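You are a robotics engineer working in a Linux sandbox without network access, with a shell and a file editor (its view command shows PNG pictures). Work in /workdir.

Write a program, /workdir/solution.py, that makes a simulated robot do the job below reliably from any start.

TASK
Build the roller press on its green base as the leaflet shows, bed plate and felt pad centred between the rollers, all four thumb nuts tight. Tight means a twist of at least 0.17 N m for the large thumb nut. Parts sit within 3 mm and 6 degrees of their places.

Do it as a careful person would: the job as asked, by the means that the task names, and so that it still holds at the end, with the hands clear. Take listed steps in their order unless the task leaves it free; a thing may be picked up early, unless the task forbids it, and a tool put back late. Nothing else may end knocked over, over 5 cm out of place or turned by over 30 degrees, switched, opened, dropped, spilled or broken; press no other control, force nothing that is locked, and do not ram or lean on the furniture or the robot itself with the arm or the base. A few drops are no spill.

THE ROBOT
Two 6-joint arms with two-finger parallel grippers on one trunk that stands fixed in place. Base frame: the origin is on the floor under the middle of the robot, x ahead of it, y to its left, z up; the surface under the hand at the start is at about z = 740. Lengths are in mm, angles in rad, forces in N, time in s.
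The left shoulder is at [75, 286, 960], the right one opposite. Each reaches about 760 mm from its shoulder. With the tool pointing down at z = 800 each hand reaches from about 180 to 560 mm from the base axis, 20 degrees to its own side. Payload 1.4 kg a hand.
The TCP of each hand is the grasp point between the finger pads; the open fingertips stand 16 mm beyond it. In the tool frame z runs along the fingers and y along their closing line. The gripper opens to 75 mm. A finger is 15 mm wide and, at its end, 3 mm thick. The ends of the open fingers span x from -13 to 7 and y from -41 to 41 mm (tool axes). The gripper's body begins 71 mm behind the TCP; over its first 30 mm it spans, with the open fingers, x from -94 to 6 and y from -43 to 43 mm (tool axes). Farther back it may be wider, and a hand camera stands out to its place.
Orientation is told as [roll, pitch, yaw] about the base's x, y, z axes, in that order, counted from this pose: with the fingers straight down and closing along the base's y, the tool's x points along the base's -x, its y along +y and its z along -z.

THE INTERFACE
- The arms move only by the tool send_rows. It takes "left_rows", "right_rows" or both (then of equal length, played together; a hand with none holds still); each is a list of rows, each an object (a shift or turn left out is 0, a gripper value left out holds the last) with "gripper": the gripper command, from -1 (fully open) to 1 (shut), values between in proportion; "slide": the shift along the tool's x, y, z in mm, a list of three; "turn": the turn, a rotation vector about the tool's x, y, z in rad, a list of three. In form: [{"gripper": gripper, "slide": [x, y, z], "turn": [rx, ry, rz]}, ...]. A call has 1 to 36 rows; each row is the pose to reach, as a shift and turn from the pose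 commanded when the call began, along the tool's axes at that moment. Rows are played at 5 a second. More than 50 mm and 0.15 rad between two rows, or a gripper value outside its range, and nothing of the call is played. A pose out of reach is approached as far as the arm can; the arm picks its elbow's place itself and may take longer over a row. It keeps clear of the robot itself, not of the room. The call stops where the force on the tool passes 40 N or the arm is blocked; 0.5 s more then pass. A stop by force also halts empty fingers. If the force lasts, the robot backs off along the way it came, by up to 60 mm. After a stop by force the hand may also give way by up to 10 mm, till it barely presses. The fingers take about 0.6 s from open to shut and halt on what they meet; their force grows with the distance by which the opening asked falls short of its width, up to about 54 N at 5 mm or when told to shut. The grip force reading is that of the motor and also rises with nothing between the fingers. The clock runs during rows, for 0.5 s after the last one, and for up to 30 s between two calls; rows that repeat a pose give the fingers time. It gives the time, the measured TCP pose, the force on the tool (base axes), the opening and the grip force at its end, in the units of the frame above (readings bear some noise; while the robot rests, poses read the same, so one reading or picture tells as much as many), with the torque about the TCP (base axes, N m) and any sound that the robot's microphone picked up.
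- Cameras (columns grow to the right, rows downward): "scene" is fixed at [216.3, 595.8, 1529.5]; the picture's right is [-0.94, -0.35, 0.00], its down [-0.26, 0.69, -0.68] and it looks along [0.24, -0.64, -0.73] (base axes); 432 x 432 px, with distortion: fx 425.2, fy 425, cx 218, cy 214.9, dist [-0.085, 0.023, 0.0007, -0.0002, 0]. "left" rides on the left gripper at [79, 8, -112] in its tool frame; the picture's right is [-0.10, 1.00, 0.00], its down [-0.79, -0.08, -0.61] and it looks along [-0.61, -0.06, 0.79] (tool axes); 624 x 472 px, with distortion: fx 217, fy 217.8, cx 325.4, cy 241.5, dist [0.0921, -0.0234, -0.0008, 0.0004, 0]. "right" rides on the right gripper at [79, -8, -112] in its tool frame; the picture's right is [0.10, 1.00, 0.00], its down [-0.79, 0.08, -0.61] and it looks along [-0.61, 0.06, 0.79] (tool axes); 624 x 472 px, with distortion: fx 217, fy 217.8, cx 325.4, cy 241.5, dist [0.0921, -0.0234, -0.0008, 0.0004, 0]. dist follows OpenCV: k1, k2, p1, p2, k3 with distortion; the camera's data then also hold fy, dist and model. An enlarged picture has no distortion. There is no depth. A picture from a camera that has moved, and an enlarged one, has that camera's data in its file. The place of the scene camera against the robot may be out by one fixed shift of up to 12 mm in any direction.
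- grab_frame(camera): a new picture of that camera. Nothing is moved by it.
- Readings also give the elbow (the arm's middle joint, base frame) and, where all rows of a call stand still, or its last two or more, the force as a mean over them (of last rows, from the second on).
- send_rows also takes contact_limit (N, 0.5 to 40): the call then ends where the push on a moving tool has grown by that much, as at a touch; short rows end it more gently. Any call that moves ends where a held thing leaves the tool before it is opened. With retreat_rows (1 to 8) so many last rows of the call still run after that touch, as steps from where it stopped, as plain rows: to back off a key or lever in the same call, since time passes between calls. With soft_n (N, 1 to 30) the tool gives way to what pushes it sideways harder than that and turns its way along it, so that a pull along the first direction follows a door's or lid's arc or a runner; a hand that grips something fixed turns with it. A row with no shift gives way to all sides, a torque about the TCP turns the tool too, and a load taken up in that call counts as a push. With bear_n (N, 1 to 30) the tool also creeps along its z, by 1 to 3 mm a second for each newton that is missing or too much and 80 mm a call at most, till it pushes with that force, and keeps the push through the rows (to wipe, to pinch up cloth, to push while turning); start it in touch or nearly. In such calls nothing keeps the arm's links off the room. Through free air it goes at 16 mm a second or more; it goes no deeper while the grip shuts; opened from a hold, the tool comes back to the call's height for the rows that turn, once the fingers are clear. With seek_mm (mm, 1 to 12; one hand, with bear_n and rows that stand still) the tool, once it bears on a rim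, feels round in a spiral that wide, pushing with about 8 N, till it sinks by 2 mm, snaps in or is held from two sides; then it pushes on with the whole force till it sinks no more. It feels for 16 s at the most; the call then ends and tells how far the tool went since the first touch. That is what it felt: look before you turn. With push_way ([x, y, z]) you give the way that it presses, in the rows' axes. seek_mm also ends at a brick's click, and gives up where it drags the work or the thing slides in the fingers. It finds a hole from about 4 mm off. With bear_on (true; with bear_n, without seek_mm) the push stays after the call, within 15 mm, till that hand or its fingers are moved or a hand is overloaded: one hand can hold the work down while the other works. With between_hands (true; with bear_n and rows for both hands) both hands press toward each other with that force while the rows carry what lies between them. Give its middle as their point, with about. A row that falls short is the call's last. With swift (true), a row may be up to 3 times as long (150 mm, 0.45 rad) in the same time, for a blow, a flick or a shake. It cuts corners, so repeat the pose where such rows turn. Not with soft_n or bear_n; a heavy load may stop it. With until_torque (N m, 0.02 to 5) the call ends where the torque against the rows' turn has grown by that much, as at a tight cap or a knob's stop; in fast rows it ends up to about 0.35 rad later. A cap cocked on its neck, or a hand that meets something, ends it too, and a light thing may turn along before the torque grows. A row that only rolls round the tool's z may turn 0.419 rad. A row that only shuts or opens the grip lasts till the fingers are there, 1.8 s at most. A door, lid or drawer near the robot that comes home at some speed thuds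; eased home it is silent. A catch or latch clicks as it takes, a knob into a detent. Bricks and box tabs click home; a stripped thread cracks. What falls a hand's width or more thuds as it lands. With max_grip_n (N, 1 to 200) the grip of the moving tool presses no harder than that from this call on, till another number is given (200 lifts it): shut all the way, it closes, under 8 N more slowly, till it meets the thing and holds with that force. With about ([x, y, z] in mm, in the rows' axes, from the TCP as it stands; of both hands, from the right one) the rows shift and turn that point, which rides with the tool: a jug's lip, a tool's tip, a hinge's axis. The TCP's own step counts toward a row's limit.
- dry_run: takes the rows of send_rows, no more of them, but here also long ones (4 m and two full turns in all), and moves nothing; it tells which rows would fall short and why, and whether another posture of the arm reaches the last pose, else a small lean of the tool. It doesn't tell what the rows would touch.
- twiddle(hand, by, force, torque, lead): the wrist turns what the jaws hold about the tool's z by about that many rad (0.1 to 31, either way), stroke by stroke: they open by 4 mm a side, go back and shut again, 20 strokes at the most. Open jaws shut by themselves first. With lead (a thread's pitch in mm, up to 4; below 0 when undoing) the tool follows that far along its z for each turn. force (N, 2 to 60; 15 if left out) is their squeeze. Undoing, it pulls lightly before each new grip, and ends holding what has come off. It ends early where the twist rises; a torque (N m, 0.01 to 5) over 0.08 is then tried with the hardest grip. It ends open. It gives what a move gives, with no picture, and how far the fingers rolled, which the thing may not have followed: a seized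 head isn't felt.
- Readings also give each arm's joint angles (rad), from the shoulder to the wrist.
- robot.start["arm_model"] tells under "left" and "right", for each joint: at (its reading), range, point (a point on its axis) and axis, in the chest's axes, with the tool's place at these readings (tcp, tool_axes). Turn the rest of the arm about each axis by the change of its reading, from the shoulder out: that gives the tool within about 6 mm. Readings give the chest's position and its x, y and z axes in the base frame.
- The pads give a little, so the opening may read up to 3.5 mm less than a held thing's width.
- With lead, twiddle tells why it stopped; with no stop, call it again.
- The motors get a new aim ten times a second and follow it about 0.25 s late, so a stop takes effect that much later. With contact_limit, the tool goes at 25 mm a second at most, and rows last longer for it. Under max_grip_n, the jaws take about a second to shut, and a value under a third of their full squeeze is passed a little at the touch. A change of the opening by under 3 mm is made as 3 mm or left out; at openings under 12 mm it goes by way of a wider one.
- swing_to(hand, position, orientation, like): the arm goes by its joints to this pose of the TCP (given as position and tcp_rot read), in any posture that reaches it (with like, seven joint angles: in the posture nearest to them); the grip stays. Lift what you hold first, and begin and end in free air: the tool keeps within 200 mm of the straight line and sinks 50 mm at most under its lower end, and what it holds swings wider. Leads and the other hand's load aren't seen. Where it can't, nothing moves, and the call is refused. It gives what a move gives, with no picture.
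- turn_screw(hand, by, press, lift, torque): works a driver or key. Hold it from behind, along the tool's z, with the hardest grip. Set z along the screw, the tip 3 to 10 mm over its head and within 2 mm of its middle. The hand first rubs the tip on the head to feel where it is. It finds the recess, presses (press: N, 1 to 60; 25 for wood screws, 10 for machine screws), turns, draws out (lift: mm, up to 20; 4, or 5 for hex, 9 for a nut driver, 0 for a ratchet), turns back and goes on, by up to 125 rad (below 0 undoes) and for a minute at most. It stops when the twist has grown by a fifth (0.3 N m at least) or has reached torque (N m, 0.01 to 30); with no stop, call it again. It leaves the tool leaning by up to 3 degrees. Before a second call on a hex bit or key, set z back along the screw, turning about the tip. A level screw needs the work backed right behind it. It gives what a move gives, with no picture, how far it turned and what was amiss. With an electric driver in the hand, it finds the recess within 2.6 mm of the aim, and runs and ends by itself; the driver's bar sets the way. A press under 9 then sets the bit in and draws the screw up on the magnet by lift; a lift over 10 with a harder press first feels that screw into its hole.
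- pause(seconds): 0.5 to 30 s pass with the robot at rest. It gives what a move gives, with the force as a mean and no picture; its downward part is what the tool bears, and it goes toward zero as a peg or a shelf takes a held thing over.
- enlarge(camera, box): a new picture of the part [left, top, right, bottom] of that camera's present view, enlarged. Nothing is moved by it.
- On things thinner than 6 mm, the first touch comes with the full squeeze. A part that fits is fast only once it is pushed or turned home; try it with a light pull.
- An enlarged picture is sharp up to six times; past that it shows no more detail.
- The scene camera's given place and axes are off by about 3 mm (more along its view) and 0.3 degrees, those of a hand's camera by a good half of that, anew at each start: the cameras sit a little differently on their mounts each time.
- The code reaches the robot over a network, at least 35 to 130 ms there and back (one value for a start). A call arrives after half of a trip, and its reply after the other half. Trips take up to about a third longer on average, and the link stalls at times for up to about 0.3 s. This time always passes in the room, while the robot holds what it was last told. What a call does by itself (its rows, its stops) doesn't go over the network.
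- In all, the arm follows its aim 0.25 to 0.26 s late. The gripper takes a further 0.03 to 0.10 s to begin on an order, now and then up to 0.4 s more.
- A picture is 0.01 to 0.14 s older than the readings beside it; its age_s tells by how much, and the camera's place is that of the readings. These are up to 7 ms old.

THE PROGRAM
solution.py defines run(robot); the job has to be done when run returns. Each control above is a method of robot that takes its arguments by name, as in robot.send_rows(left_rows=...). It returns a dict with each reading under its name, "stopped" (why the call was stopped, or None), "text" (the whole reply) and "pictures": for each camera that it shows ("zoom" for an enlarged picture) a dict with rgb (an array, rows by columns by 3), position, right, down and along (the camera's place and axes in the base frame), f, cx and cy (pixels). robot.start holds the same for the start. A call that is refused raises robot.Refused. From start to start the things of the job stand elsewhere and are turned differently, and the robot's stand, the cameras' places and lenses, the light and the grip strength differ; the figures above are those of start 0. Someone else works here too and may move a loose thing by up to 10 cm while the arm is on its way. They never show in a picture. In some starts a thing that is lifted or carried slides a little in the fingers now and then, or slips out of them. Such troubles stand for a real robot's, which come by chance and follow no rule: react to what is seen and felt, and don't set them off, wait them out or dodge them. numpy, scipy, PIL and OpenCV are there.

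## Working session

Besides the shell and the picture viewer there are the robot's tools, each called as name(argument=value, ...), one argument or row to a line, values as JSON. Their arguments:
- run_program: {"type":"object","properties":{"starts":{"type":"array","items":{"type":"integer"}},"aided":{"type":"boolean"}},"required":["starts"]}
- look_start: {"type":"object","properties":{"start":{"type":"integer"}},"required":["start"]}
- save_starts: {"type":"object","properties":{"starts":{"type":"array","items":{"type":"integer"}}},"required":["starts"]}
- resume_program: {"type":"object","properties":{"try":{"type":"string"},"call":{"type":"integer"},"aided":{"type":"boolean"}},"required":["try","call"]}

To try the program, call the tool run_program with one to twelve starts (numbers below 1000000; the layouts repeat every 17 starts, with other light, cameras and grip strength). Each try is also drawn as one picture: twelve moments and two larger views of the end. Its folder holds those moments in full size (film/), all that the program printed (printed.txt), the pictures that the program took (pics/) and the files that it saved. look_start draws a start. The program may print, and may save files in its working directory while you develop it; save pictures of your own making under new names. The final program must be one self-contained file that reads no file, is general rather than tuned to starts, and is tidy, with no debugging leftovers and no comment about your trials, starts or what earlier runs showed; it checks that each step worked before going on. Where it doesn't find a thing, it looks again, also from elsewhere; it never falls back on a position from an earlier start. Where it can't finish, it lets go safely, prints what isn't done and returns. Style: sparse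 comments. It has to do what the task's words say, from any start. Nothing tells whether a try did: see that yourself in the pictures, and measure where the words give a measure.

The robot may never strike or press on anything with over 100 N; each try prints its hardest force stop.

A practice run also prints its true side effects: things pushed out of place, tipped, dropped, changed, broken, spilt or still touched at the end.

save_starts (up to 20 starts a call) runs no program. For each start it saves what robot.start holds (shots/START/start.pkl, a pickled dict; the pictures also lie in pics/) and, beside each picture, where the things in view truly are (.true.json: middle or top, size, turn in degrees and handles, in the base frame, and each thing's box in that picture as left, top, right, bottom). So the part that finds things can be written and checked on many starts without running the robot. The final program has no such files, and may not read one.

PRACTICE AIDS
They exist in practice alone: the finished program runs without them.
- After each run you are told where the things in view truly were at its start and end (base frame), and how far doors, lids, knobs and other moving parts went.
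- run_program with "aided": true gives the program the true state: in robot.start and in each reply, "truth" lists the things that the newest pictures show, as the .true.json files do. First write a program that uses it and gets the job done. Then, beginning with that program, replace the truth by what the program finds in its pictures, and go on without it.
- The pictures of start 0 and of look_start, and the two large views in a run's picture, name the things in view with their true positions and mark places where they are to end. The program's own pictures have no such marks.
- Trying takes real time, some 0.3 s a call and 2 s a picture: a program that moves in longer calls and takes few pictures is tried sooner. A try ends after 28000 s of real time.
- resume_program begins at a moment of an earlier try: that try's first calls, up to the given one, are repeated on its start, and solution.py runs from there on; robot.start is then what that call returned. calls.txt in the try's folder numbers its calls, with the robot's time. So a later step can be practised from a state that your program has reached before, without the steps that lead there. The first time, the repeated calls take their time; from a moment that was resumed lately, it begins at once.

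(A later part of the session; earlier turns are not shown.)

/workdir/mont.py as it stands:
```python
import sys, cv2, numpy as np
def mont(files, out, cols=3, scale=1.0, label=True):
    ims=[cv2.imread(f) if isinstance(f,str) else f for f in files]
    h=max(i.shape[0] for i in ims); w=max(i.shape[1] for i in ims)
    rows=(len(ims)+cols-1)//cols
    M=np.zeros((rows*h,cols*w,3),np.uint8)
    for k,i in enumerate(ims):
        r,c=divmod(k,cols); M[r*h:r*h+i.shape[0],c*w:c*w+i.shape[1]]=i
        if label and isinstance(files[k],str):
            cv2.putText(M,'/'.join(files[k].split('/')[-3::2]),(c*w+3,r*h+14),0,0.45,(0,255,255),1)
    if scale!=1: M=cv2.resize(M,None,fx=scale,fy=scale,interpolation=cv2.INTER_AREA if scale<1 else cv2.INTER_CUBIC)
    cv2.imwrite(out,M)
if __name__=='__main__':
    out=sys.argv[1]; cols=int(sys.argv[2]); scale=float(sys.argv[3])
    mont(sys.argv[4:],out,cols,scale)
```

```bash
cd /workdir && P=runs/053_start1022/pics; ls $P | grep png | awk -F_ '$1>225 && $1<320' | tr '\n' ' '; grep -c enlarge runs/053_start1022/calls.txt; cat $P/265_zoom.json | head -30
```

```text
228_zoom.png 234_zoom.png 236_zoom.png 243_zoom.png 249_zoom.png 251_zoom.png 258_zoom.png 265_zoom.png 268_zoom.png 274_zoom.png 279_zoom.png 292_zoom.png 295_zoom.png 300_zoom.png 303_zoom.png 304_zoom.png 451
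{"position": [385.1, -5.2, 901.1], "right": [-0.9867, -0.1621, -0.0039], "down": [-0.0923, 0.5422, 0.8352], "along": [-0.1333, 0.8245, -0.5499], "f": 525.3, "cx": 297.4, "cy": 316.5, "age_s": 0.031}
```

```bash
cd /workdir && cat > pmap.py <<'E'
import sys,glob,os
run=sys.argv[1]
calls=[int(l.split()[0]) for l in open(f'runs/{run}/calls.txt') if 'enlarge' in l]
pics=sorted(glob.glob(f'runs/{run}/pics/*_zoom.png'),key=lambda p:int(os.path.basename(p).split('_')[0]))
m=dict(zip(calls,pics))
print(' '.join(m[int(c)] for c in sys.argv[2:] if int(c) in m))
E
ls runs/053_start1022/pics/*_zoom.png | wc -l; python mont.py tmp/m1.png 4 0.6 $(python pmap.py 053_start1022 255 257 262 265 266 284 285 286 287 288 292 294)
```

```text
451
```

View /workdir/tmp/m1.png

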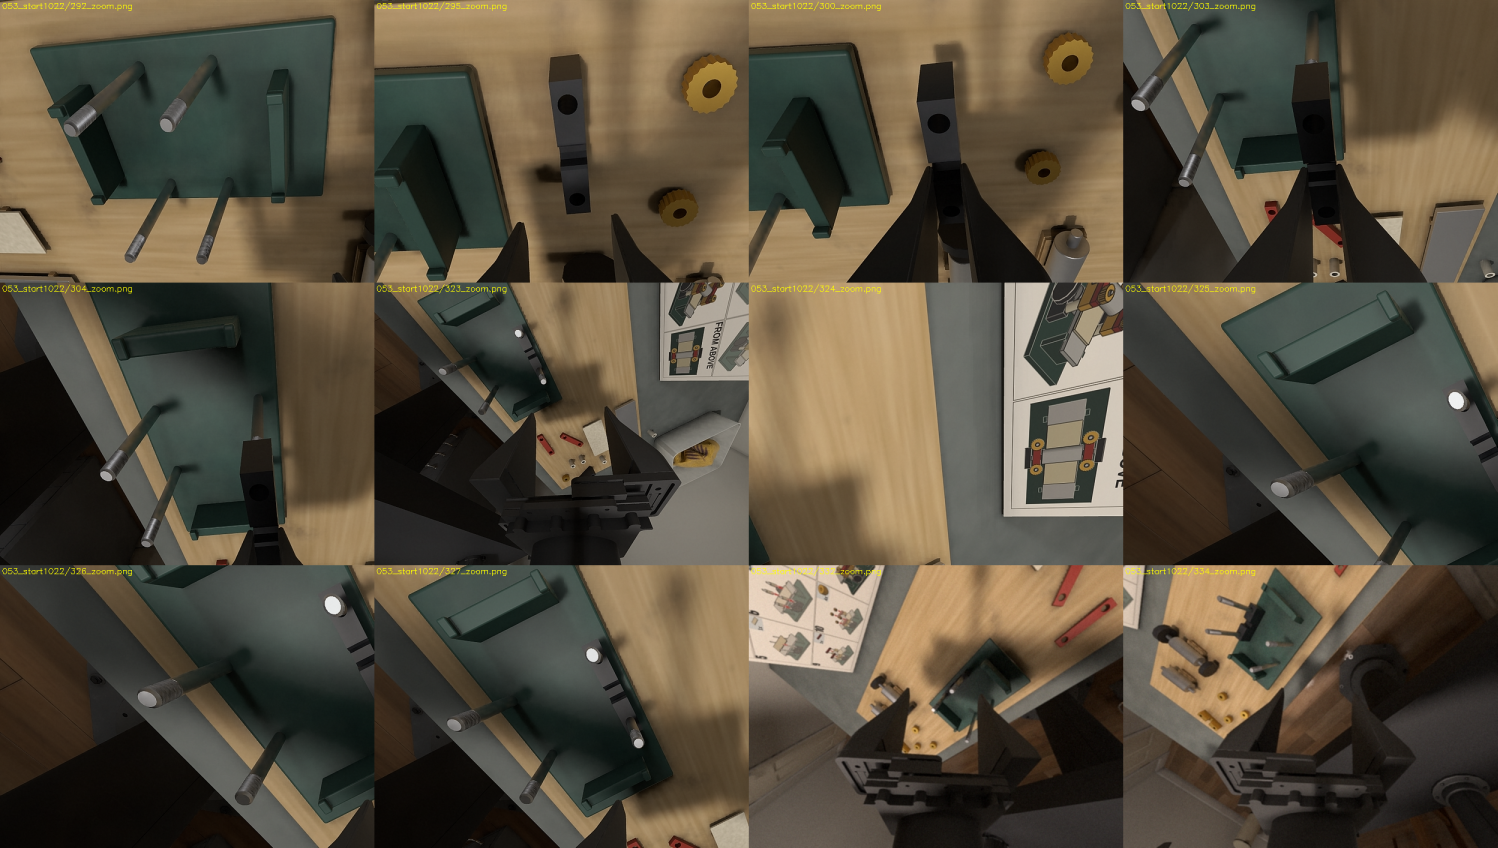

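```bash
cd /workdir && cat lg; for f in $(grep -l "slipped" runs/*/printed.txt runs/*/*.log runs/*/log* 2>/dev/null); do echo "== $f"; grep -v -E "^ {5,}" $f | grep -B3 "TROUBLE.*slipped" | cut -c1-170; done 2>/dev/null | head -230
```

```text
#!/bin/sh
# lg [run-dir-glob] [max indent]
for d in $(ls -d /workdir/runs/${1:-$(ls /workdir/runs | tail -1)}*); do echo "== $d"; grep -Ev "^ {$((${2:-20}+1)),}" $d/log.txt | grep -v CHECKPOINT | sed -E 's/array//g; s/([^ ]) +/\1 /g; s/\[ /[/g; s/ \]/]/g; s/\.([] ])/\1/g'; done
== runs/053_start1020/printed.txt
== runs/053_start1022/printed.txt
== runs/053_start1024/printed.txt
== runs/053_start1028/printed.txt
== runs/053_start1031/printed.txt
== runs/053_start1033/printed.txt
== runs/042_start10/log.txt
   refit 0.95 0.87 [-0.4 -0.3  0.1] [ 0.003 -0.012 -0.007]
   gripped 13.2 59.9 [-0.1 -0.3 -1.2] [ 0.005 -0.003  0.001]
  STOPPED stopped in row 6 (right hand): the held thing left the tool; the comma [ 0.6  0.5  1.8  0.7 -0.  -1.3] []
 TROUBLE the red bar slipped out of the fingers
== runs/043_start2/log.txt
   gripped 53.6 6.1 [ 1.7 -0.4 -1.1] [ 0.006 -0.007 -0.004]
   held 0.82 [-0.093  0.239  0.183] [-0.004  0.008 -0.013] 53.6
  STOPPED stopped in row 2 (right hand): the held thing left the tool; the comma [-0.1  0.7  1.9  0.7 -0.1  1. ] []
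 TROUBLE the hard felt pad slipped out of the fingers
== runs/044_start15/log.txt
   refit 0.99 0.98 [-0.2 -0.3  1.3] [0.016 0.001 0.001]
   gripped 13.1 53.9 [ 0.5 -0.8  0.4] [ 0.008  0.    -0.003]
  STOPPED stopped in row 5 (right hand): the held thing left the tool; the comma [ 0.3  0.9  1.3  1.4  0.1 -0.2] []
 TROUBLE the black saddle slipped out of the fingers
== runs/044_start9/log.txt
   refit 0.9 0.85 [-0.   0.4  0.3] [ 0.002 -0.001 -0.001]
   gripped 31.6 60.3 [ 0.8 -0.3  0.7] [ 0.003  0.003 -0.003]
  STOPPED stopped in row 6 (left hand): the held thing left the tool; the comman [-0.7  0.4  2.2  0.9 -0.2  0.3] []
 TROUBLE the black saddle slipped out of the fingers
== runs/045_start11/log.txt
   refit 0.87 0.84 [0.6 0.7 0.7] [ 0.008 -0.    -0.003]
   gripped 13.3 52.8 [1.1 0.8 0.5] [-0.001  0.002 -0.   ]
  STOPPED stopped in row 6 (left hand): the held thing left the tool; the comman [-0.2  0.2  2.2  0.8  0.  -0.2] []
 TROUBLE the black saddle slipped out of the fingers
```

```bash
cd /workdir && cat src/d_models.py
```

```text
# ---------------------------------------------------------------- the press and the hand

TABLE, BOARD = 740., 749.
PLATE_TOP, STUD_TOP = 14., 118.4
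STUDS = [(x, y) for y in (42, -42) for x in (26, -26)]


def base_shape():
    shape = Shape().slab([-105, -58, 0], [105, 58, PLATE_TOP], 2.8)
    for x in (72, -72):
        shape.box([x - 4.8, -34.6, PLATE_TOP], [x + 4.8, 34.6, 54.25])
        for y in (29.3, -34.6):
            shape.box([x - 4.8, y, 54.25], [x + 4.8, y + 5.3, 60.15])
    for x, y in STUDS:
        shape.rod(Z, [x, y, 0], PLATE_TOP, STUD_TOP - 1, 3.85, (True, False)).ring(Z, [x, y, STUD_TOP], 2.9)
    return shape


def block(length, width, height):
    half = np.array([length, width, height]) / 2
    return Shape().box(-half, half)


def bar_shape(height, notch, hole):
    top, floor = height / 2, height / 2 - notch
    half = [(36, -top), (36, top)] + [(7, top), (5.5, top - 1.5), (5.5, floor + 2.5), (3, floor)] * (notch > 0)
    side, shape = half + [(-x, z) for x, z in half[::-1]], Shape()
    for (x, z), (u, w) in zip(side, side[1:] + side[:1]):
        shape.lines += [(np.array(p, float), np.array(q, float)) for p, q in
                        (((x, 7, z), (u, 7, w)), ((x, -7, z), (u, -7, w)), ((x, -7, z), (x, 7, z)))]
    shape.boxes = [(np.array([a, -7., -top]), np.array([b, 7., c])) for a, b, c in
                   ((-36, 36, floor), (-36, -7, top), (7, 36, top), (-36, -5.5, top - 1.5), (5.5, 36, top - 1.5))
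                   [:5 if notch else 1]]
    for x, z in itertools.product((26, -26), (top, -top)):
        shape.ring(Z, [x, 0, z], hole)
    return shape


def sleeve_shape(radius, height, hole):
    top = height / 2
    return Shape().rod(Z, [0, 0, 0], -top, top, radius).ring(Z, [0, 0, top], hole).ring(Z, [0, 0, -top], hole)


def roller_shape(*steps):
    shape = Shape().rod(X, [0, 0, 0], -32.8, 32.8, 15)
    for a, b, r in steps:
        shape.rod(X, [0, 0, 0], a, b, r, (r > 15, True)).rod(X, [0, 0, 0], -b, -a, r, (True, r > 15))
    return shape


# Cuts through a finger: z, x from and to, inner and outer face beyond half the opening.
FINGER = np.array([(15.5, -7, 6.3, 0, 2.8), (-12, -31, 6.6, 1.8, 7.5), (-38, -55, 7, 3.4, 18), (-55, -94, 7, 4.5, 24.5),
                   (-66, -94, 7, 4.5, 24.5)])
BODY = (Shape().box([-94, -43, -92], [7, 43, -65]).rod(Z, [-44, 0, 0], -275, -92, 34)
        .box([-20, -15, -130], [80, 15, -118]).box([70, -22, -138], [101, 22, -105]))
BODY_CORNERS = np.array([c for lo, hi in BODY.boxes for c in itertools.product(*zip(lo, hi))])


def hand_shape(width):
    shape = Shape().box([-94, -43, -92], [6, 43, -65]).rod(Z, [-44, 0, 0], -170, -92, 29)
    for side in (1, -1):
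        for pair in zip(FINGER, FINGER[1:]):
            shape.hull([(x, side * (width / 2 + y), z) for z, a, b, c, d in pair for x in (a, b) for y in (c, d)])
    return shape


FINGER_POINTS = np.array([(x, side * y, z) for z, a, b, c, d in np.vstack([np.linspace(*FINGER[:2], 5), FINGER[2:4]])
                          for x in (a, b) for y in (c + 1e-3, d) for side in (1, -1)])


PAD = np.array([(x, 0, z) for z in range(14, -2, -2) for x in np.arange(5, 0.87 * z - 20, -2)])
PADS = np.array([-2., 0, 10])


def hand_points(width):
    return np.vstack([FINGER_POINTS + np.sign(FINGER_POINTS) * [0, width / 2, 0], BODY_CORNERS])


def hand_gap(P, width):
    """The distance from points in the tool's frame to the hand."""
    x, y, z = P[..., X], np.abs(P[..., Y]) - width / 2, P[..., Z]
    back, front, inner, outer = (np.interp(-z, -FINGER[:, 0], c) for c in FINGER[:, 1:].T)
    g = np.stack([np.maximum(0.74 * (back - x), x - front), np.maximum(inner - y, 0.95 * (y - outer)),
                  np.maximum(z - FINGER[0, 0], FINGER[-1, 0] - z)], -1)
    return np.minimum(norm(np.maximum(g, 0), axis=-1) + np.minimum(g.max(-1), 0), BODY.distance(P))


HAND_CORNERS = np.array([(x, y, z) for y in (-45, 45) for x, z in ((0, 16), (-94, -60), (100, -100), (-80, -170))])


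# The least and most redness, yellowness and brightness of the materials.
GREEN, WOOD = [(-2, -1, -4), (-.33, 0, 0)], [(-.07, -.11, -2), (.1, .11, 1)]
DARK, STEEL = [(-.26, -.5, -5), (-.06, -.2, -.45)], [(-.22, -.4, -3), (-.05, -.17, 1)]
GOLD, CRIMSON, CREAM = [(-.2, .15, -4), (.4, 3, 1)], [(.22, -.4, -4), (2, .3, 1)], [(-.16, -.24, -3), (0, -.04, 1)]


def likeness(tints, colour):
    return np.clip(np.minimum(tints - colour[0], colour[1] - tints) / [.05, .06, .2] + 0.5, 0, 1).min(-1)


class Kind:
    """A sort of part. rests: how it may lie; faces: where the fingers may take it."""

    def __init__(self, name, colour, shape, mass=0., twins=(np.eye(4),), rests=(np.eye(4),), faces=(), squeeze=200):
        self.name, self.colour, self.shape, self.mass, self.squeeze = name, np.array(colour), shape, mass, squeeze
        self.cloud, self.twins, self.detail = shape.cloud(), np.array(twins), 2.2
        self.radius = (norm(self.cloud[:, :3], axis=1) + self.cloud[:, 3]).max()
        lo, hi = (self.cloud[:, :3] - self.cloud[:, 3:]).min(0), (self.cloud[:, :3] + self.cloud[:, 3:]).max(0)
        self.corners, self.half = np.array(list(itertools.product(*zip(lo, hi)))), (hi - lo) / 2
        P = np.random.default_rng(0).uniform(lo, hi, (2000, 3))
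        self.core = P[shape.distance(P) < -1.2][:40]
        self.rests = [shift(0, 0, np.abs(R[Z, :3]) @ self.half) @ R for R in rests]
        self.faces = [(closing, np.array(half, float), *rest) for closing, half, *rest in faces]
        if faces:
            pinches = [self.pinches(*f) for f in self.faces if len(f[3])]
            self.grasps, self.widths, self.risks = (np.concatenate(c) for c in zip(*pinches))

    def insecurity(self, G, half):
        """How poorly the pads hold a face, for a row of tool poses, and the number of their points on it."""
        P = carry(G, PAD)
        on = (np.abs(P) <= half).all(-1)
        count = np.maximum(on.sum(1), 1e-3)
        middle = (P * on[..., None]).sum(1) / count[:, None]
        spread = (norm(P - middle[:, None], axis=2) * on).sum(1) / count + 1e-3
        return 12 / count + (0.1 + 0.5 * self.mass) * norm(middle, axis=1) / spread, count

    def pinches(self, closing, half, spots, depths, risk):
        """Tool poses round a face, with their widths and risks. closing turns the tool's y onto the face's normal."""
        G, width = [], 2 * np.abs(closing[:3, Y]) @ half
        for R, spot, depth in itertools.product(closing @ turn(Y, np.radians(np.arange(0, 360, 10))), spots, depths):
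            way = np.where(np.abs(R[:3, Z]) < 1e-6, 1e-9, R[:3, Z])
            entry = ((half + np.sign(way) * spot) / np.abs(way)).min()
            G.append(shift(*(spot + way * (depth - entry - FINGER[0, 0]))) @ R)
        risks, count = self.insecurity(np.array(G), half)
        C = carry(inv(G), self.cloud[:, :3])
        good = ((count >= min(10, 3 * half.min())) & (BODY.distance(C).min(1) > 8)
                & ((hand_gap(C, width + 2) - self.cloud[:, 3]).min(1) > 0))
        return np.array(G)[good], np.full(good.sum(), width), risk + risks[good]


def along(axis, *places):
    return np.outer(places, AXES[axis])


def bar(name, colour, height, notch, hole, mass):
    half = (36, 7, height / 2)
    twins = [R @ S for R in HALF_TURN for S in (np.eye(4), turn(X, PI))[:1 if notch else 2]]
    faces = [(np.eye(4), half, along(X, -28, -18, -9, 0, 9, 18, 28), (7, 10, 14), 0),
             (turn(Z, PI / 2), half, along(Z, 0), (7, 10, 14), 3)]
    faces += [(turn(X, s * PI / 2), half, along(X, -22, 22), (8, 12), 0) for s in (1, -1)[:2 if notch else 1]]
    rests = [np.eye(4), turn(X, PI / 2), turn(Y, PI / 2)] + [turn(X, PI)] * (notch > 0)
    return Kind(name, colour, bar_shape(height, notch, hole), mass, twins, rests, faces)


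def round_twins(axis, count):
    return [R @ S for R in turn(axis, np.arange(count) * 2 * PI / count) for S in (np.eye(4), turn(Y, PI))]


def sleeve(name, colour, radius, height, hole, mass):
    faces = [(np.eye(4), (3, radius, height / 2), along(Z, 0, height / 2 - 6), (8, 12), 0),
             (turn(X, PI / 2), (0.8 * radius, 0.8 * radius, height / 2), along(Z, 0), (), 0)]
    return Kind(name, colour, sleeve_shape(radius, height, hole), mass, round_twins(Z, 24),
                [np.eye(4), turn(Y, PI / 2)], faces)


def roller(name, mass, *steps):
    faces = [(np.eye(4), (33, 15, 2.5), along(X, *range(-28, 29, 7)), (8, 11), 0)]
    return Kind(name, STEEL, roller_shape(*steps), mass, round_twins(X, 36), faces=faces)


def sheet(name, colour, size, mass, squeeze, bevel=0.):
    spots = along(X, *np.arange(-56, 57, 7))
    return Kind(name, colour, block(*np.subtract(size, bevel)), mass, HALF_TURN, squeeze=squeeze,
                faces=[(np.eye(4), np.array(size) / 2, spots, size[Z] + np.array([-4, -0.7, 1, 4]), 0)])


HALF_TURN = [np.eye(4), turn(Z, PI)]
BASE = Kind('green press base', GREEN, base_shape(), 2.3, HALF_TURN)
BLACK = bar('black saddle', DARK, 32, 11, 4.35, 0.06)
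BRASS = bar('brass saddle', GOLD, 20, 12.5, 4.35, 0.1)
RED = bar('red bar', CRIMSON, 10, 0, 4.6, 0.03)
SPACER = sleeve('white spacer', CREAM, 7.5, 24, 4.35, 0.01)
NUT = sleeve('large thumb nut', GOLD, 11.6, 14, 4.25, 0.04)
NUT.shape = Shape().rod(Z, [0, 0, 0], -4, 7, 11.6).ring(Z, [0, 0, 7], 4.25)
NUT.detail, NUT.twins = 1.6, NUT.twins[::2]
DRIVE = roller('drive roller', 0.4, (33, 52, 5), (52, 64, 21.6))
PLAIN = roller('plain steel roller', 0.35, (33, 49, 5))
PLATE = sheet('press bed plate', STEEL, (190, 56, 8), 0.3, 200, (.5, .5, .3))
FELT = sheet('hard felt pad', CREAM, (120, 54, 4), 0.01, 8)
KINDS = [BASE, BLACK, BRASS, RED, SPACER, NUT, DRIVE, PLAIN, PLATE, FELT]
BARS, SHEETS = [BLACK, BRASS, RED], [PLATE, FELT]
PROPPED = {kind: Kind('stand', WOOD, block(*size)) for kind, size in
           ((DRIVE, (46, 46, 18)), (PLAIN, (46, 46, 18)), (PLATE, (170, 56, 8)), (FELT, (110, 54, 8)))}
THREAD = 7.

# The leaflet's steps: each part and its place on the base.
STEPS = ([(BLACK, shift(0, y, 30)) for y in (42, -42)] + [(DRIVE, shift(0, 0, 40) @ turn(Z, PI / 2))]
         + [(PLATE, shift(0, 0, 59)), (FELT, shift(0, 0, 65))] + [(SPACER, shift(x, y, 58)) for x, y in STUDS]
         + [(BRASS, shift(0, y, 80)) for y in (42, -42)] + [(PLAIN, shift(0, 0, 82.5) @ turn(Z, PI / 2))]
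         + [(RED, shift(0, y, 95)) for y in (42, -42)] + [(NUT, shift(x, y, 107)) for x, y in STUDS])


class Thing:
    def __init__(self, kind, pose, flat=True):
        self.kind, self.pose, self.flat = kind, pose, flat

    def gap(self, kind, T, skip=1):
        """How far a part stays from this thing, for a row of its poses."""
        P = carry(inv(self.pose) @ T, kind.cloud[::skip, :3])
        middle = kind.shape.distance(carry(inv(T), self.pose[:3, 3])) - self.kind.half.min() * (self.kind is not BASE)
        return np.minimum((self.kind.shape.distance(P) - kind.cloud[::skip, 3]).min(-1), middle)

    def covers(self, other):
        """Whether the middle of another thing lies within this one's footprint."""
        return (np.abs(carry(inv(self.pose), other.pose[:3, 3])) < self.kind.half + 3)[:2].all()


class Covered:
    """The shape of the base with the parts on it, which hide some of its edges."""

    def __init__(self, base, parts):
        self.outline, self.parts = BASE.shape.outline, [(t.kind.shape, inv(t.pose) @ base.pose) for t in parts]

    def hides(self, eye, P):
        return np.any([BASE.shape.hides(eye, P)]
                      + [shape.hides(carry(T, eye), carry(T, P), 0.5) for shape, T in self.parts], 0)


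class Bench:
    """What stands on the table. board: its outline as middle, heading and half sizes."""

    def __init__(self, things, board, half):
        self.things, self.board, self.half, self.clutter = things, board, half, 0

    def parts(self):
        """All things but the stands."""
        return [t for t in self.things if t.kind in KINDS]

    def add(self, part):
        """Lists a part that was found; it stands in for a stand that it lies on or within."""
        self.things = [t for t in self.things if t.kind in KINDS or not t.covers(part)] + [part]

    def inward(self, P):
        return (self.half - np.abs(carry(inv(self.board), P)[..., :2])).min(-1)

    def ground(self, P):
        return np.where(self.inward(P) > -2, BOARD, TABLE) + self.clutter

    def sunk(self, kind, T):
        """How deep a part would lie in the ground."""
        P = carry(T, kind.cloud[:, :3])
        return (np.where(self.inward(P) > 3, BOARD, TABLE) + kind.cloud[:, 3] - P[..., Z]).max(-1)

    def headroom(self, T, width):
        """How far the hand stays above the ground; the fingertips may come nearer than the rest."""
        points = hand_points(width)
        H = carry(T, points)
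        return (H[..., Z] - self.ground(H) + np.clip(0.2 * points[:, Z] + 3, 0, 6)).min(-1)

    def clearance(self, T, width, skip=()):
        return np.minimum(self.headroom(T, width), clearance(T, width, [t for t in self.things if t not in skip]))


def clearance(T, width, things, enough=30.):
    """How far the hand stays from the things, for a row of tool poses."""
    H, back, gap = carry(T, hand_points(width)), inv(T), np.full(len(T), float(enough))
    if things:
        apart = hand_gap(carry(back, [t.pose[:3, 3] for t in things]), width) - [t.kind.radius for t in things]
    for k, thing in enumerate(things):
        near, cloud = np.flatnonzero(apart[:, k] < gap), thing.kind.cloud
        if len(near):
            P = carry(back[near] @ thing.pose, cloud[:, :3])
            i, j = np.nonzero(np.maximum(P[..., Z] - 16, np.abs(P[..., Y]) - 62) - cloud[:, 3] < enough)
            np.minimum.at(gap, near[i], hand_gap(P[i, j], width) - cloud[j, 3])
            P = carry(inv(thing.pose), H[near])
            i, j = np.nonzero(((P > thing.kind.corners[0] - enough) & (P < thing.kind.corners[-1] + enough)).all(-1))
            np.minimum.at(gap, near[i], thing.kind.shape.distance(P[i, j]))
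    return gap
```

```bash
cd /workdir && for f in runs/053_*/printed.txt; do echo "== $f $(tail -1 $(dirname $f)/calls.txt)"; cut -c1-150 $f | head -14; done; ls runs | tr '\n' ' '; df -h /workdir | tail -1; nproc; free -g
```

```text
== runs/053_start1020/printed.txt 1189 2279.5 s send_rows
Trying again: the black saddle lay awkwardly.
Trying again: the red bar slipped out of the fingers.
The press is built. Twist at the nuts: 0.51 0.48 0.54 0.55 N m.
== runs/053_start1022/printed.txt 1591 3509.7 s send_rows
Trying again: the black saddle slipped out of the fingers.
Trying again: the black saddle does not go to its seat.
Trying again: the black saddle does not go to its seat.
Trying again: the black saddle does not go to its seat.
Trying again: the black saddle does not go to its seat.
Trying again: the black saddle does not go to its seat.
Trying again: the black saddle does not go to its seat.
Trying again: the black saddle does not go to its seat.
Trying again: the black saddle does not go to its seat.
Stopped: the black saddle does not go to its seat. Not mounted: black saddle, black saddle, drive roller, press bed plate, hard felt pad, white spacer
== runs/053_start1023/printed.txt 1055 2068.9 s send_rows
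The press is built. Twist at the nuts: 0.52 0.59 0.49 0.49 N m.
== runs/053_start1024/printed.txt 1088 2085.6 s send_rows
Trying again: the black saddle slipped out of the fingers.
Trying again: the fingers missed the white spacer.
The press is built. Twist at the nuts: 0.53 0.50 0.55 0.50 N m.
== runs/053_start1025/printed.txt 1014 2002.3 s send_rows
Trying again: the fingers missed the white spacer.
The press is built. Twist at the nuts: 0.49 0.52 0.52 0.48 N m.
== runs/053_start1028/printed.txt 1255 2360.1 s send_rows
Trying again: the drive roller slipped out of the fingers.
Trying again: the fingers missed the red bar.
Trying again: the red bar lay awkwardly.
The press is built. Twist at the nuts: 0.51 0.58 0.55 0.55 N m.
== runs/053_start1029/printed.txt 1169 2354.4 s send_rows
Trying again: the black saddle lay awkwardly.
Trying again: the fingers missed the black saddle.
Trying again: the fingers missed the black saddle.
Trying again: the fingers missed the black saddle.
Trying again: the black saddle lay awkwardly.
Trying again: the red bar is not where it was.
The press is built. Twist at the nuts: 0.49 0.58 0.62 0.62 N m.
== runs/053_start1031/printed.txt 1336 2603.9 s send_rows
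Trying again: the red bar slipped out of the fingers.
Trying again: the fingers missed the red bar.
Trying again: the fingers missed the red bar.
Trying again: the fingers missed the red bar.
Trying again: no free way for the right arm.
The press is built. Twist at the nuts: 0.52 0.52 0.62 0.52 N m.
== runs/053_start1032/printed.txt 1180 2314.4 s send_rows
Trying again: the red bar is not where it was.
The press is built. Twist at the nuts: 0.52 0.52 0.49 0.53 N m.
== runs/053_start1033/printed.txt 1198 2483.9 s send_rows
Trying again: the black saddle does not go to its seat.
Trying again: the black saddle is not where it was.
Trying again: the white spacer is not where it was.
Trying again: the plain steel roller slipped out of the fingers.
Trying again: the plain steel roller slipped out of the fingers.
Trying again: the red bar lay awkwardly.
The press is built. Twist at the nuts: 0.62 0.53 0.51 0.57 N m.
== runs/053_start1034/printed.txt 1142 2264.2 s send_rows
Trying again: the brass saddle is not where it was.
Trying again: the red bar lay awkwardly.
Trying again: the red bar lay awkwardly.
Trying again: the large thumb nut is not where it was.
The press is built. Twist at the nuts: 0.49 0.51 0.56 0.55 N m.
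== runs/053_start1035/printed.txt 1039 2093.3 s send_rows
Trying again: the red bar lay awkwardly.
The press is built. Twist at the nuts: 0.51 0.49 0.52 0.50 N m.
002_start0 003_start0 004_start1 005_start11 005_start5 006_start6 007_start6 008_start1 009_start1 010_start0 010_start13 010_start6 010_start7 011_start6 012_start8 013_start8 014_start8 015_start8 016_start8 017_start8 018_start8 019_start8 020_start8 021_start8 022_start8 023_start8 024_start8 025_start8 026_start8 027_start8 028_start8 029_start8 030_start8 031_start8 032_start6 033_start0 033_start1 033_start10 033_start11 033_start12 033_start2 033_start3 033_start4 033_start5 033_start7 033_start8 033_start9 034_start13 034_start14 034_start15 034_start16 035_start3 035_start7 035_start8 036_start8 037_start8 038_start8 039_start8 040_start8 041_start8 042_start0 042_start1 042_start10 042_start13 042_start14 042_start15 042_start3 042_start5 042_start6 043_start0 043_start13 043_start14 043_start15 043_start2 044_start0 044_start11 044_start12 044_start14 044_start15 044_start16 044_start2 044_start4 044_start7 044_start8 044_start9 045_start11 046_start103 046_start104 046_start105 046_start107 046_start108 046_start109 046_start112 046_start113 046_start114 046_start115 046_start116 046_start118 047_start114 048_start114 050_start114 051_start114 052_start114 053_start1020 053_start1022 053_start1023 053_start1024 053_start1025 053_start1028 053_start1029 053_start1031 053_start1032 053_start1033 053_start1034 053_start1035 /dev/vda        252G  6.3G   75G   8% /
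2
               total        used        free      shared  buff/cache   available
Mem:               3           0           3           0           0           3
Swap:              0           0           0
```

```bash
cd /workdir && cat full.py; cat x3.py; cat devl.py; cat build.sh make_final.py; cat tmp/ed.py
```

```text
import sys; sys.path.insert(0,'/workdir')
from devl import *
@guarded
def run(robot):
    robot=Counter(robot); b=Builder(robot)
    try:
        b.prepare(); report(robot,b); save('p',robot,b)
        b.build(); log('DONE',b.arms[0].reply['clock'])
    except Trouble as t: log('GAVE UP',t)
    b.withdraw(); final(robot,b)
import sys; sys.path.insert(0,'/workdir')
from devl import *
@guarded
def run(robot):
    now=robot.start
    robot=Counter(robot); b=load('/workdir/runs/050_start114/c.ck',robot); robot.start=dict(pickle.load(open('/workdir/shots/114/start.pkl','rb')),truth=None)
    robot.n=1095
    for a in b.arms: a.aim=None; a.note(now); a.aim=a.q; a.unsure=True
    part=list(b.built)[-1]; del b.built[part]; part.pose=raised(part.pose,4)
    b.build(); log('DONE'); b.withdraw(); final(robot,b)
import sys,time,pickle,io,os
sys.path.insert(0,'/workdir')
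from press import *
import press
np.set_printoptions(precision=3,suppress=True,linewidth=200)
def log(*a):
    with open('log.txt','a') as f: print(*a,file=f)
class Counter:
    def __init__(s,r,n=0): s.r=r; s.n=n; s.start=r.start; s.Refused=r.Refused; s.truth=r.start.get('truth'); s.last=r.start
    def __getattr__(s,k):
        f=getattr(s.r,k)
        def g(**kw):
            s.n+=1; o=f(**kw); s.last=o
            if o.get('truth'): s.truth=o['truth']
            return o
        return g
KN={k.name:k for k in KINDS}
def save(name,robot,obj):
    class P(pickle.Pickler):
        def persistent_id(s,o):
            if isinstance(o,Counter): return 'robot'
            if isinstance(o,Kind) and KN.get(o.name) is o: return o.name
            if isinstance(o,Kind) and o.name=='stand': return 'stand:'+[k.name for k in PROPPED if PROPPED[k] is o][0]
    with open(name+'.ck','wb') as f: P(f).dump((robot.n,obj))
    log('CHECKPOINT',name,'call',robot.n)
def load(path,robot):
    class U(pickle.Unpickler):
        def persistent_load(s,p): return robot if p=='robot' else PROPPED[KN[p[6:]]] if p[:6]=='stand:' else KN[p]
    n,obj=U(open(path,'rb')).load()
    for a in getattr(obj,'arms',()):
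        for k,v in dict(lag=LAG,bias=BIAS,before=a.q).items():
            if not hasattr(a,k): setattr(a,k,v)
    for k,v in dict(turned={},tight={},base_lost=False,troubled=False).items():
        if hasattr(obj,'arms') and not hasattr(obj,k): setattr(obj,k,v)
    if robot is not None:
        robot.n=n; d=os.path.dirname(path); k=int(d.split('start')[-1])
        robot.start=dict(pickle.load(open(f'/workdir/shots/{k%17}/start.pkl','rb')),truth=None)
    return obj
def draw(v,items,others=(),scale=1.5):
    im=cv2.resize(v.rgb[...,::-1],None,fx=scale,fy=scale,interpolation=cv2.INTER_CUBIC)
    for sh,T in items:
        P,uv,n,L=v.edges(sh,T,others,4)
        if len(P)==0: continue
        d,w=v.match(uv,n,1.5)
        for (x,y),dd,ww in zip((uv+.5)*scale-.5,d,w): cv2.circle(im,(int(x*16),int(y*16)),12,(0,255,0) if abs(dd)<1 and ww>.2 else (255,0,255),-1,cv2.LINE_AA,4)
    return im
def pack(v): return dict(rgb=v.rgb,f=v.f,cx=v.centre[0],cy=v.centre[1],pose=v.pose,blockers=v.blockers)
def unpack(d): return View(d,d['pose'],d['blockers'])
def tpose(t): return shift(*t['centre'])@turn(Z,np.radians(t['yaw']))
def down(p,yaw=0,pitch=0,roll=0): return shift(*p)@turn(Z,yaw)@turn(Y,-pitch)@turn(X,roll)@DOWN
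def park(a): return a.solve(down([270,440*a.side,1010],0.5*a.side,0.3))
def safe(a,q,zmin=905):
    path=np.linspace(a.aim,q,12); ok=carry(a.tool(path),HAND_CORNERS)[...,Z].min(1)
    if ok.min()>min(zmin,ok[0]-1,ok[-1]-1): return [q]
    m=(a.aim+q)/2; m[1]-=.25; return [m,q]
def over(a,q,things): return a.route(q,things)
def calib(robot,n=8):
    arms=[Arm(robot,h) for h in ('left','right')]
    t=[t for t in robot.start['truth'] if 'base' in t['name']][0]; B=tpose(t)@shift(0,0,-59)
    for a in arms: a.swing(park(a))
    sights=[]; views=[]
    for a in arms:
        for k,q in enumerate(calibration_poses(a,B,n)):
            a.glide(safe(a,q),hold=3); wide=k<2
            v=a.look(carry(B,BASE_CORNERS),margin=40 if wide else 12); t0=time.process_time()
            c=sweep(v,BASE.shape,B,(0.22 if k==0 else 0.15 if k<3 else 0.07)*v.f,.2 if wide else .04,keep=6 if wide else 3)
            f=max((Fit([v],BASE.shape,U) for U in c),key=lambda f:f.score)
            views.append((pack(v),f.pose,a.name,a.q,a.way,a.log[-1]))
            if f.score>.62: sights.append(sight(a,v,f)); B,r=calibrate(arms,B,sights)
        a.glide(safe(a,park(a)))
    log('res',r.round(1)); log(B[:3,3],heading(B))
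    return arms,B,sights,views
def viewposes(a,P,things,dist=(170,240),slant=(0,.9),n=4000,seed=1,elbow=.9):
    rng=np.random.default_rng(seed)
    spot=turn(Y,rng.uniform(-.3,.3,n))@turn(X,rng.uniform(.2,.6,n))
    eye=turn(Z,rng.uniform(-PI,PI,n))@turn(Y,rng.uniform(*slant,n))@shift(0,0,rng.uniform(*dist,n))@turn(X,PI)@turn(Z,rng.uniform(-PI,PI,n))
    T=shift(*P)@eye@inv(spot)@inv(a.mount); q,c=a.solve(T),carry(T,HAND_CORNERS)
    ok=np.flatnonzero(a.allows(q,.12)&(T[:,2,2]<-.4)&(q[:,2]>elbow))
    ok=ok[clearance(T[ok],75,things)>25]
    return q[ok],unit(eye[ok,:3,3])
def truthmap(robot,B):
    t=[t for t in robot.start['truth'] if 'base' in t['name']][0]; return B@inv(tpose(t)@shift(0,0,-59))
def truththings(truth,M): return [Thing(KN[t['name']],M@tpose(t)@shift(0,0,-59*('base' in t['name']))@turn(X,PI/2*(t['tilt']>60))) for t in truth if t['name'] in KN]
def cube(P,r): return np.array(P)+r*np.array(list(itertools.product((1,-1),repeat=3)))

def err(a,T): return to_vector(a.tool())[:3]-T[:3,3], np.degrees(to_vector(inv(T)@a.tool())[3:])
def tr(robot,name):
    robot.grab_frame(camera='scene'); return [(t['centre'],t['yaw'],t['tilt']) for t in robot.truth if name in t['name']]
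def fix(arms):
    for a in arms:
        for k,v in dict(load=0.,load_at=np.zeros(3),unsure=False,held=None).items():
            if not hasattr(a,k): setattr(a,k,v)
_n=[0]
def _show(view,kind,fit,others,tag):
    os.makedirs('dbg',exist_ok=True); _n[0]+=1; im=draw(view,[(kind.shape,fit.pose)],others,1)
    cv2.putText(im,'%d %s %s %.2f'%(_n[0],tag,kind.name,fit.score),(3,16),0,.6,(0,255,255),1); cv2.imwrite('dbg/%03d.jpg'%_n[0],im)
    pickle.dump((pack(view),kind.name,fit.pose,others,tag),open('dbg/%03d.pkl'%_n[0],'wb'))
def _check(b,arm,part,tag):
    r=b.robot
    if not r.truth or tag=='turned' and np.random.rand()<.75: return
    r.grab_frame(camera=arm.name)
    B=[t for t in r.truth if 'base' in t['name']]
    if not B: return
    B=tpose(B[0])@shift(0,0,-59)
    for t in r.truth:
        p=carry(inv(B),t['centre'])
        if t['name']==part.kind.name and norm(p[:2]/[100,70])<1: log('     TRUTH',tag,p.round(1),t['yaw']-round(np.degrees(heading(B))),t['tilt'])
press.show=_show; press.check=_check
def desc(moves):
    o=[]
    for arm,s0,i0,s1,i1 in moves:
        f=lambda s,i:'%.0f°/%.2f'%(np.degrees(np.arccos(-s.tools[i][2,2])),arm.solve(s.tools[i])[2])
        o.append('%s w%.0f %s>%s%s'%(arm.name[0],s0.widths[i0],f(s0,i0),f(s1,i1),' d%d'%s1.drop if s1.drop else ''))
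    return '; '.join(o)
def retruth(robot,b,part):
    for a in b.arms:
        if a.held: a.held,a.load=None,0.
    if part not in b.bench.things: b.bench.things.append(part)
    for a in b.arms: b.park(a)
    robot.grab_frame(camera='scene'); t=[t for t in robot.truth if 'base' in t['name']][0]; M=b.base.pose@inv(tpose(t)@shift(0,0,-59))
    c=[x for x in truththings(robot.truth,M) if x.kind is part.kind]
    if 'roller' in part.kind.name: c[0].pose=c[0].pose@turn(Z,PI/2)
    part.pose=min(c,key=lambda x:norm(x.pose[:3,3]-part.pose[:3,3])).pose; log('RETRUTH',part.pose[:3,3])
def steps(robot,b,first,last):
    for k in range(first,last):
      for attempt in range(3):
        kind,seat=STEPS[k]; log('STEP',k,kind.name,max(a.reply['clock'] for a in b.arms)); 
        loose=[t for t in b.bench.things if t.kind is kind and norm(carry(inv(b.base.pose),t.pose[:3,3])[:2]/[100,60])>1]
        c,m,part=min((plan(b.arms,b.bench,p,seat_stops(b.arms,b.bench,p,b.base.pose,seat))+(p,) for p in loose[:2]),key=lambda x:x[0]); log('%.1f'%c,desc(m))
        try:
            for arm,s0,i0,s1,i1 in m:
                b.pick(arm,part,s0,i0)
                (b.put if s1.drop is None else b.mount)(arm,part,s1,i1)
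            break
        except Trouble as e:
            log('TROUBLE',e)
            if 'free way' in str(e): save('fail',robot,b); raise
            retruth(robot,b,part)
      save('s%d'%(k+1),robot,b)

def report(robot,b):
    T=robot.start.get('truth')
    if not T: return
    M=truthmap(robot,b.base.pose)
    if M[0,0]<0: M=truthmap(robot,b.base.pose@turn(Z,PI))
    for t in b.bench.things[1:]:
        c=[x for x in T if x['name']==t.kind.name and norm(carry(M,x['centre'])-t.pose[:3,3])<30]
        log(' FOUND',t.kind.name,t.pose[:3,3].round(),round(np.degrees(np.arccos(t.pose[2,2]))),t.flat,'%.2f'%t.rating,*[((t.pose[:3,3]-carry(M,x['centre'])).round(),x['tilt']) for x in c[:1]])
def guarded(f):
    import traceback
    def run(robot):
        try: f(robot)
        except Exception: log(traceback.format_exc()[-900:])
        import resource; log('USED',round(time.process_time()),'s',resource.getrusage(0).ru_maxrss//1024,'MB')
    return run
_persist=Builder.persist
def persist(self,step,*a,**k):
    try: _persist(self,step,*a,**k)
    except Exception: save('fail',self.robot,self); raise
    save('s%d%s'%(len(self.built),{'tighten':'t','centre':'c','draw_near':'d','deliver':''}.get(step.__name__,step.__name__)),self.robot,self)
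def final(robot,b):
    T={}
    for cam in ('scene','left','right'):
        robot.grab_frame(camera=cam)
        for t in robot.truth or []: T[t['name'],tuple(t['centre'])]=t
    B=[t for t in T.values() if 'base' in t['name']]
    if not B: return
    B=tpose(B[0])@shift(0,0,-59); worst=[]
    for t in T.values():
        if t['name'] in KN and 'base' not in t['name']:
            p=carry(inv(B),t['centre']); d=min((p-carry(F@s,[0,0,0.]) for k,s in STEPS if k.name==t['name'] for F in HALF_TURN),key=norm)
            worst.append((round(norm(d),1),t['name'][:9],d.round(1).tolist(),t['tilt']))
    log('FINAL',len(worst),sorted(worst)[::-1][:3])
Builder.persist=persist
def topview(b,name='tmp/m.png',extra=()):
    im=np.full((640,1100,3),255,np.uint8); f=lambda p:(int(560-p[1]),int(800-p[0]))
    c=carry(b.bench.board,np.c_[np.array([(1,1),(1,-1),(-1,-1),(-1,1)])*b.bench.half,np.zeros(4)])
    cv2.polylines(im,[np.array([f(p) for p in c])],True,(100,160,200),2)
    for t in list(b.bench.things)+list(extra):
        P=carry(t.pose,t.kind.cloud[:,:3])
        for p,r in zip(P,t.kind.cloud[:,3]): cv2.circle(im,f(p),int(r),(0,0,0) if t.kind.name!='stand' else (0,160,0),-1)
        cv2.putText(im,t.kind.name[:6],f(t.pose[:3,3]),0,.4,(0,0,255),1)
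    cv2.imwrite(name,im)

def renew(b,s):
    d=pickle.load(open('/workdir/tmp/calib044.pkl','rb'))[s]; A={a.name:a for a in b.arms}
    for a in b.arms: a.faults=FAULTS.copy()
    S=[(A[x[0]],)+x[1:] for x in d['sights']]; B=d['base']
    for n in range(1,len(S)+1): B,m=calibrate(b.arms,B,S[:n])
    M=B@inv(d['base']); b.bench.board=M@b.bench.board
    for t in b.bench.things: t.pose=M@t.pose
    return b
#!/bin/sh
cat /workdir/src/*.py > /workdir/press.py
import ast,re
s=open('/workdir/press.py').read()
s=re.sub(r"        if 'sound' in reply.*\n",'',s)
s=re.sub(r"return note\(' NOT FOUND'.*",'return',s)
for old,new in (("                    thing.rating = rating\n",''),('miss = arm.align(over','arm.align(over'),
                ('self.base.pose, misses = calibrate','self.base.pose = calibrate'),
                ('    return place, norm(r[0, len(z):].reshape(-1, 6), axis=1)','    return place'),
                ('''        if not self.built:
            with suppress(Trouble):
                self.persist(self.draw_near, tries=4)
''','''        with suppress(Trouble):
            self.persist(self.draw_near, tries=4)
'''),('for kind, seat in STEPS[len(self.built):]:','for kind, seat in STEPS:')):
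    assert s.count(old)==1,old; s=s.replace(old,new)
DEV={'note','show','check','describe'}; L=s.split('\n'); kill=set(); tree=ast.parse(s)
for n in tree.body:
    if isinstance(n,ast.FunctionDef) and n.name in DEV: kill|=set(range(n.lineno-1,n.end_lineno+2))
for n in ast.walk(tree):
    if isinstance(n,ast.Expr) and isinstance(n.value,ast.Call) and isinstance(n.value.func,ast.Name) and n.value.func.id in DEV:
        kill|=set(range(n.lineno-1,n.end_lineno))
s='\n'.join(l for i,l in enumerate(L) if i not in kill).rstrip('\n')+'\n'
ast.parse(s); open('/workdir/final.py','w').write(s)
def sub(p,old,new,n=1):
    s=open(p).read(); assert s.count(old)>=1,(p,old); open(p,'w').write(s.replace(old,new,n))
def between(p,a,b):
    s=open(p).read(); i=s.index(a); return s[i:s.index(b,i)]
a,c,d,e,f,g,h=('/workdir/src/'+n+'.py' for n in 'a_geometry c_vision d_models e_arm f_planner g_finding h_builder'.split())
```

```bash
cd /workdir && for d in runs/04[2-8]_*; do echo "$d $(ls $d/dbg 2>/dev/null | wc -l) $(ls $d/*.ck 2>/dev/null | wc -l)"; done | column -c 200; ls runs/046_start103/ | tr '\n' ' '; cat src/f_planner.py | sed -n 1,175p
```

```text
dbg # ---------------------------------------------------------------- planning

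NEVER, HOVER, RELAY, STROKE_STEP = 1e6, 45., 4., PI / 24
GOOD = {PLATE: 8, FELT: 9, RED: 8}


def strain(arm, T):
    """What it costs to work at these tool poses: for a stretched arm, joints near their ends and lean."""
    q = arm.solve(T, exact=False)
    free = slack(q)
    return np.where(free > 0.08, 12 * np.maximum(1.2 - q[..., 2], 0) ** 2 + 5 * np.maximum(0.25 - free, 0)
                    + 1.5 * (1 + T[..., Z, Z]), NEVER)


def cramp(arm, T, width=75):
    """What it costs to come near the robot's own body."""
    q = arm.solve(T, exact=False)
    room = arm.room(q, width)
    return np.where((room > 6) & (slack(q) > 0.05), np.maximum(20 - room, 0) ** 2 / 50, NEVER)


def slant(T, point):
    """What it costs that the hand's camera sees a point from the side, which blurs its distance."""
    sight = carry(T, [79, 0, -112]) - point
    return np.minimum(1.5 * (sight[..., :2] ** 2).sum(-1) / np.maximum(sight[..., Z], 1) ** 2, 3)


def rises(kind, seat):
    """Heights above its seat that a part passes on its way down over the studs."""
    return np.linspace(0, STUD_TOP + 8 - seat[Z, 3] + kind.half[Z], 5)


def pads(T):
    return carry(T, PADS)


def pinch_cost(gap):
    return np.where(gap > 1.5, np.maximum(8 - gap, 0) ** 2 / 12, NEVER)


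def twisted(T, twist, point):
    """Poses turned by rotation vectors about points."""
    p = np.moveaxis(point, -1, 0)
    return shift(*p) @ to_pose(np.concatenate([0 * twist, twist], -1)) @ shift(*-p) @ T


def twists(T, skew, tilt):
    """Rotation vectors that turn the closing lines of these tool poses sideways and up."""
    up = tilt[:, None] * unit(np.cross(T[:, :3, Y], AXES[Z]))
    return to_vector(turn(Z, skew) @ to_pose(np.c_[0 * up, up]))[:, 3:]


def twist_cost(kind, G, width, skew, tilt):
    """What it costs that the fingers must turn a part their way; near its end it would escape."""
    needed = 9 / np.cos(skew) + width / 2 * np.abs(np.tan(skew)) + 2
    return (0.15 * width * (np.abs(skew) + np.abs(tilt))
            + (skew != 0) * (1 + NEVER * (np.abs(pads(G)[:, X]) + needed > kind.half[X])))


class Stop:
    """A pose in which a part is taken or left, with the cost for each arm, twin of the part and grasp.
    turns: by how much the fingers may close askew and aslant."""

    def __init__(self, arms, bench, part, pose, heights=(0, HOVER), drop=None, extra=0., turns=((0., 0.),)):
        self.arms, self.bench, self.part, self.pose, self.drop = arms, bench, part, pose, drop
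        self.heights, kind = np.union1d(heights, [8]), part.kind
        R = pose @ kind.twins
        self.twins, self.grasps = np.tile(np.nonzero(R[:, Z, :3] @ kind.grasps[:, :3, Z].T < -0.45), len(turns))
        self.skews, tilts = np.repeat(turns, len(self.twins) // len(turns), 0).T
        T = R[self.twins] @ kind.grasps[self.grasps]
        self.twists = twists(T, self.skews, tilts)
        self.tools = twisted(T, self.twists, pads(T))
        self.widths = kind.widths[self.grasps]
        self.costs = np.array([np.maximum(strain(arm, self.tools), strain(arm, raised(self.tools, heights[-1])))
                               for arm in arms])
        self.costs += extra + twist_cost(kind, kind.grasps[self.grasps], self.widths, self.skews, tilts)
        some = tilts != 0
        higher = raised(T[some], 1 + np.abs(tilts * self.widths)[some] / 2)
        self.costs[:, some] += NEVER * (kind.insecurity(inv(R[self.twins[some]]) @ higher, kind.half)[1] < 8)
        self.costs += slant(self.tools, pose[:3, 3]) * (0.3 if drop is None else 1)
        self.costs += NEVER * (self.widths > 60) * (drop is not None)
        for width in np.unique(kind.widths):
            some = (self.costs.min(0) < NEVER) & (self.widths == width)
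            self.costs[:, some] += pinch_cost(bench.headroom(self.tools[some], width + 6))
        self.openings = np.zeros(len(self.tools))

    def best(self):
        table = np.full((len(self.arms), len(self.part.kind.grasps)), NEVER)
        for row, cost in zip(table, self.costs):
            np.minimum.at(row, self.grasps, cost)
        return table.ravel()

    def pinch(self, choice):
        """The grasp in the part's frame, with its width, the opening and the turn that the fingers give the part."""
        kind = self.part.kind
        return kind.grasps[self.grasps[choice]], self.widths[choice], self.openings[choice], self.twists[choice]

    def choose(self, a, grasp):
        return np.where(self.grasps == grasp, self.costs[a], 2 * NEVER).argmin()

    def check(self, rest):
        """Adds what a close look shows to the choices that promise most, given what the rest of the way costs."""
        total = (self.costs + rest.reshape(len(self.arms), -1)[:, self.grasps]).min(0) + NEVER * (self.openings > 0)
        batch, kind = np.argsort(total)[:min(40, np.sum(total < total.min() + 2))], self.part.kind
        others, own = [t for t in self.bench.things if t is not self.part], [Thing(kind, self.pose)]
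        for width, skew in set(zip(self.widths[batch], self.skews[batch])):
            some = batch[(self.widths[batch] == width) & (self.skews[batch] == skew)]
            T = (lifted(self.tools[some], self.heights) if self.drop is None
                 else shift(0, 0, self.heights)[:, None] @ self.tools[some])

            def gap(opening, things):
                return clearance(T.reshape(-1, 4, 4), opening, things, 8).reshape(T.shape[:2]).min(0)

            if self.drop is None:
                openings = np.minimum(width + np.array([24, 11]) + 30 * abs(skew), 75)
                costs = np.array([risk + pinch_cost(gap(w, others))
                                  + NEVER * ((gap(w, own) < 1) | (self.bench.headroom(T[0], w) < 6.5))
                                  for w, risk in zip(openings, (0, 0.7))])
            else:
                openings, shut = np.minimum(width + np.array([14, 6]), 75), gap(width, others)
                costs = np.array([risk + pinch_cost(np.minimum(gap(w, others) + 2, shut))
                                  for w, risk in zip(openings, (0, 0.3))])
            if skew:
                U = spun(self.pose, skew, pads(T[0]))
                costs += NEVER * (np.min([t.gap(kind, U, 3) for t in others], 0) < 3)
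                costs += NEVER * (self.bench.sunk(kind, U) > max(self.bench.sunk(kind, self.pose), 0) + 2)
            self.openings[some] = openings[costs.argmin(0)]
            for cost, arm in zip(self.costs, self.arms):
                cost[some] += costs.min(0) + cramp(arm, T, openings[0]).max(0)


def cheapest(start, goals, relays, risks):
    """The cheapest chain of up to four moves, each as (arm, stop, choice, next stop, choice), and its cost."""
    stops, first = [start] + goals + relays, 1 + len(goals)
    table, risks = np.array([s.best() for s in stops]), np.tile(risks, len(start.arms))
    while True:
        togo, levels = np.r_[NEVER, np.zeros(len(goals)), np.full(len(relays), NEVER)], []
        for _ in range(4 if relays else 1):
            leave = table + togo[:, None]
            total = table + leave.min(0) + risks
            levels.append((total.argmin(1), leave.argmin(0), leave.min(0)))
            togo = np.r_[NEVER, np.zeros(len(goals)), total.min(1)[first:] + RELAY]
        cost, at, moves, sure = total[0].min(), 0, [], True
        if cost >= NEVER:
            return NEVER, []
        for choice, target, onward in levels[::-1]:
            a, grasp = divmod(choice[at], len(start.part.kind.grasps))
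            move, to = [start.arms[a]], target[choice[at]]
            for k, rest in ((at, onward + risks), (to, table[at] + risks)):
                move += [stops[k], stops[k].choose(a, grasp)]
                if not stops[k].openings[move[-1]]:
                    stops[k].check(rest)
                    table[k], sure = stops[k].best(), False
            moves.append(move)
            at = to
            if at < first:
                break
        if sure:
            return cost, moves


def free_spots(bench, part, things, count=14):
    """Places on the board with the most room round them, spread over the arms' common reach."""
    P = np.array([(x, y, BOARD + 5) for x in range(250, 520, 15) for y in range(-360, 361, 15)], float)
    room = np.min([bench.inward(P) + 25] + [t.kind.shape.distance(carry(inv(t.pose), P)) for t in things], 0)
    worth = np.where(room > min(part.kind.radius, 45) + 14, np.minimum(room, part.kind.radius + 45)
                     - 0.05 * np.abs(P[:, Y]) - 0.05 * np.abs(P[:, X] - 370), -NEVER)
    spots = []
    while len(spots) < count and worth.max() > -NEVER:
        spots.append(P[worth.argmax()] - [0, 0, 5])
        worth[norm(P[:, :2] - spots[-1][:2], axis=1) < 55] = -NEVER
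    return spots


def resting_stops(arms, bench, part, rests, reserved=()):bash: column: command not found
```

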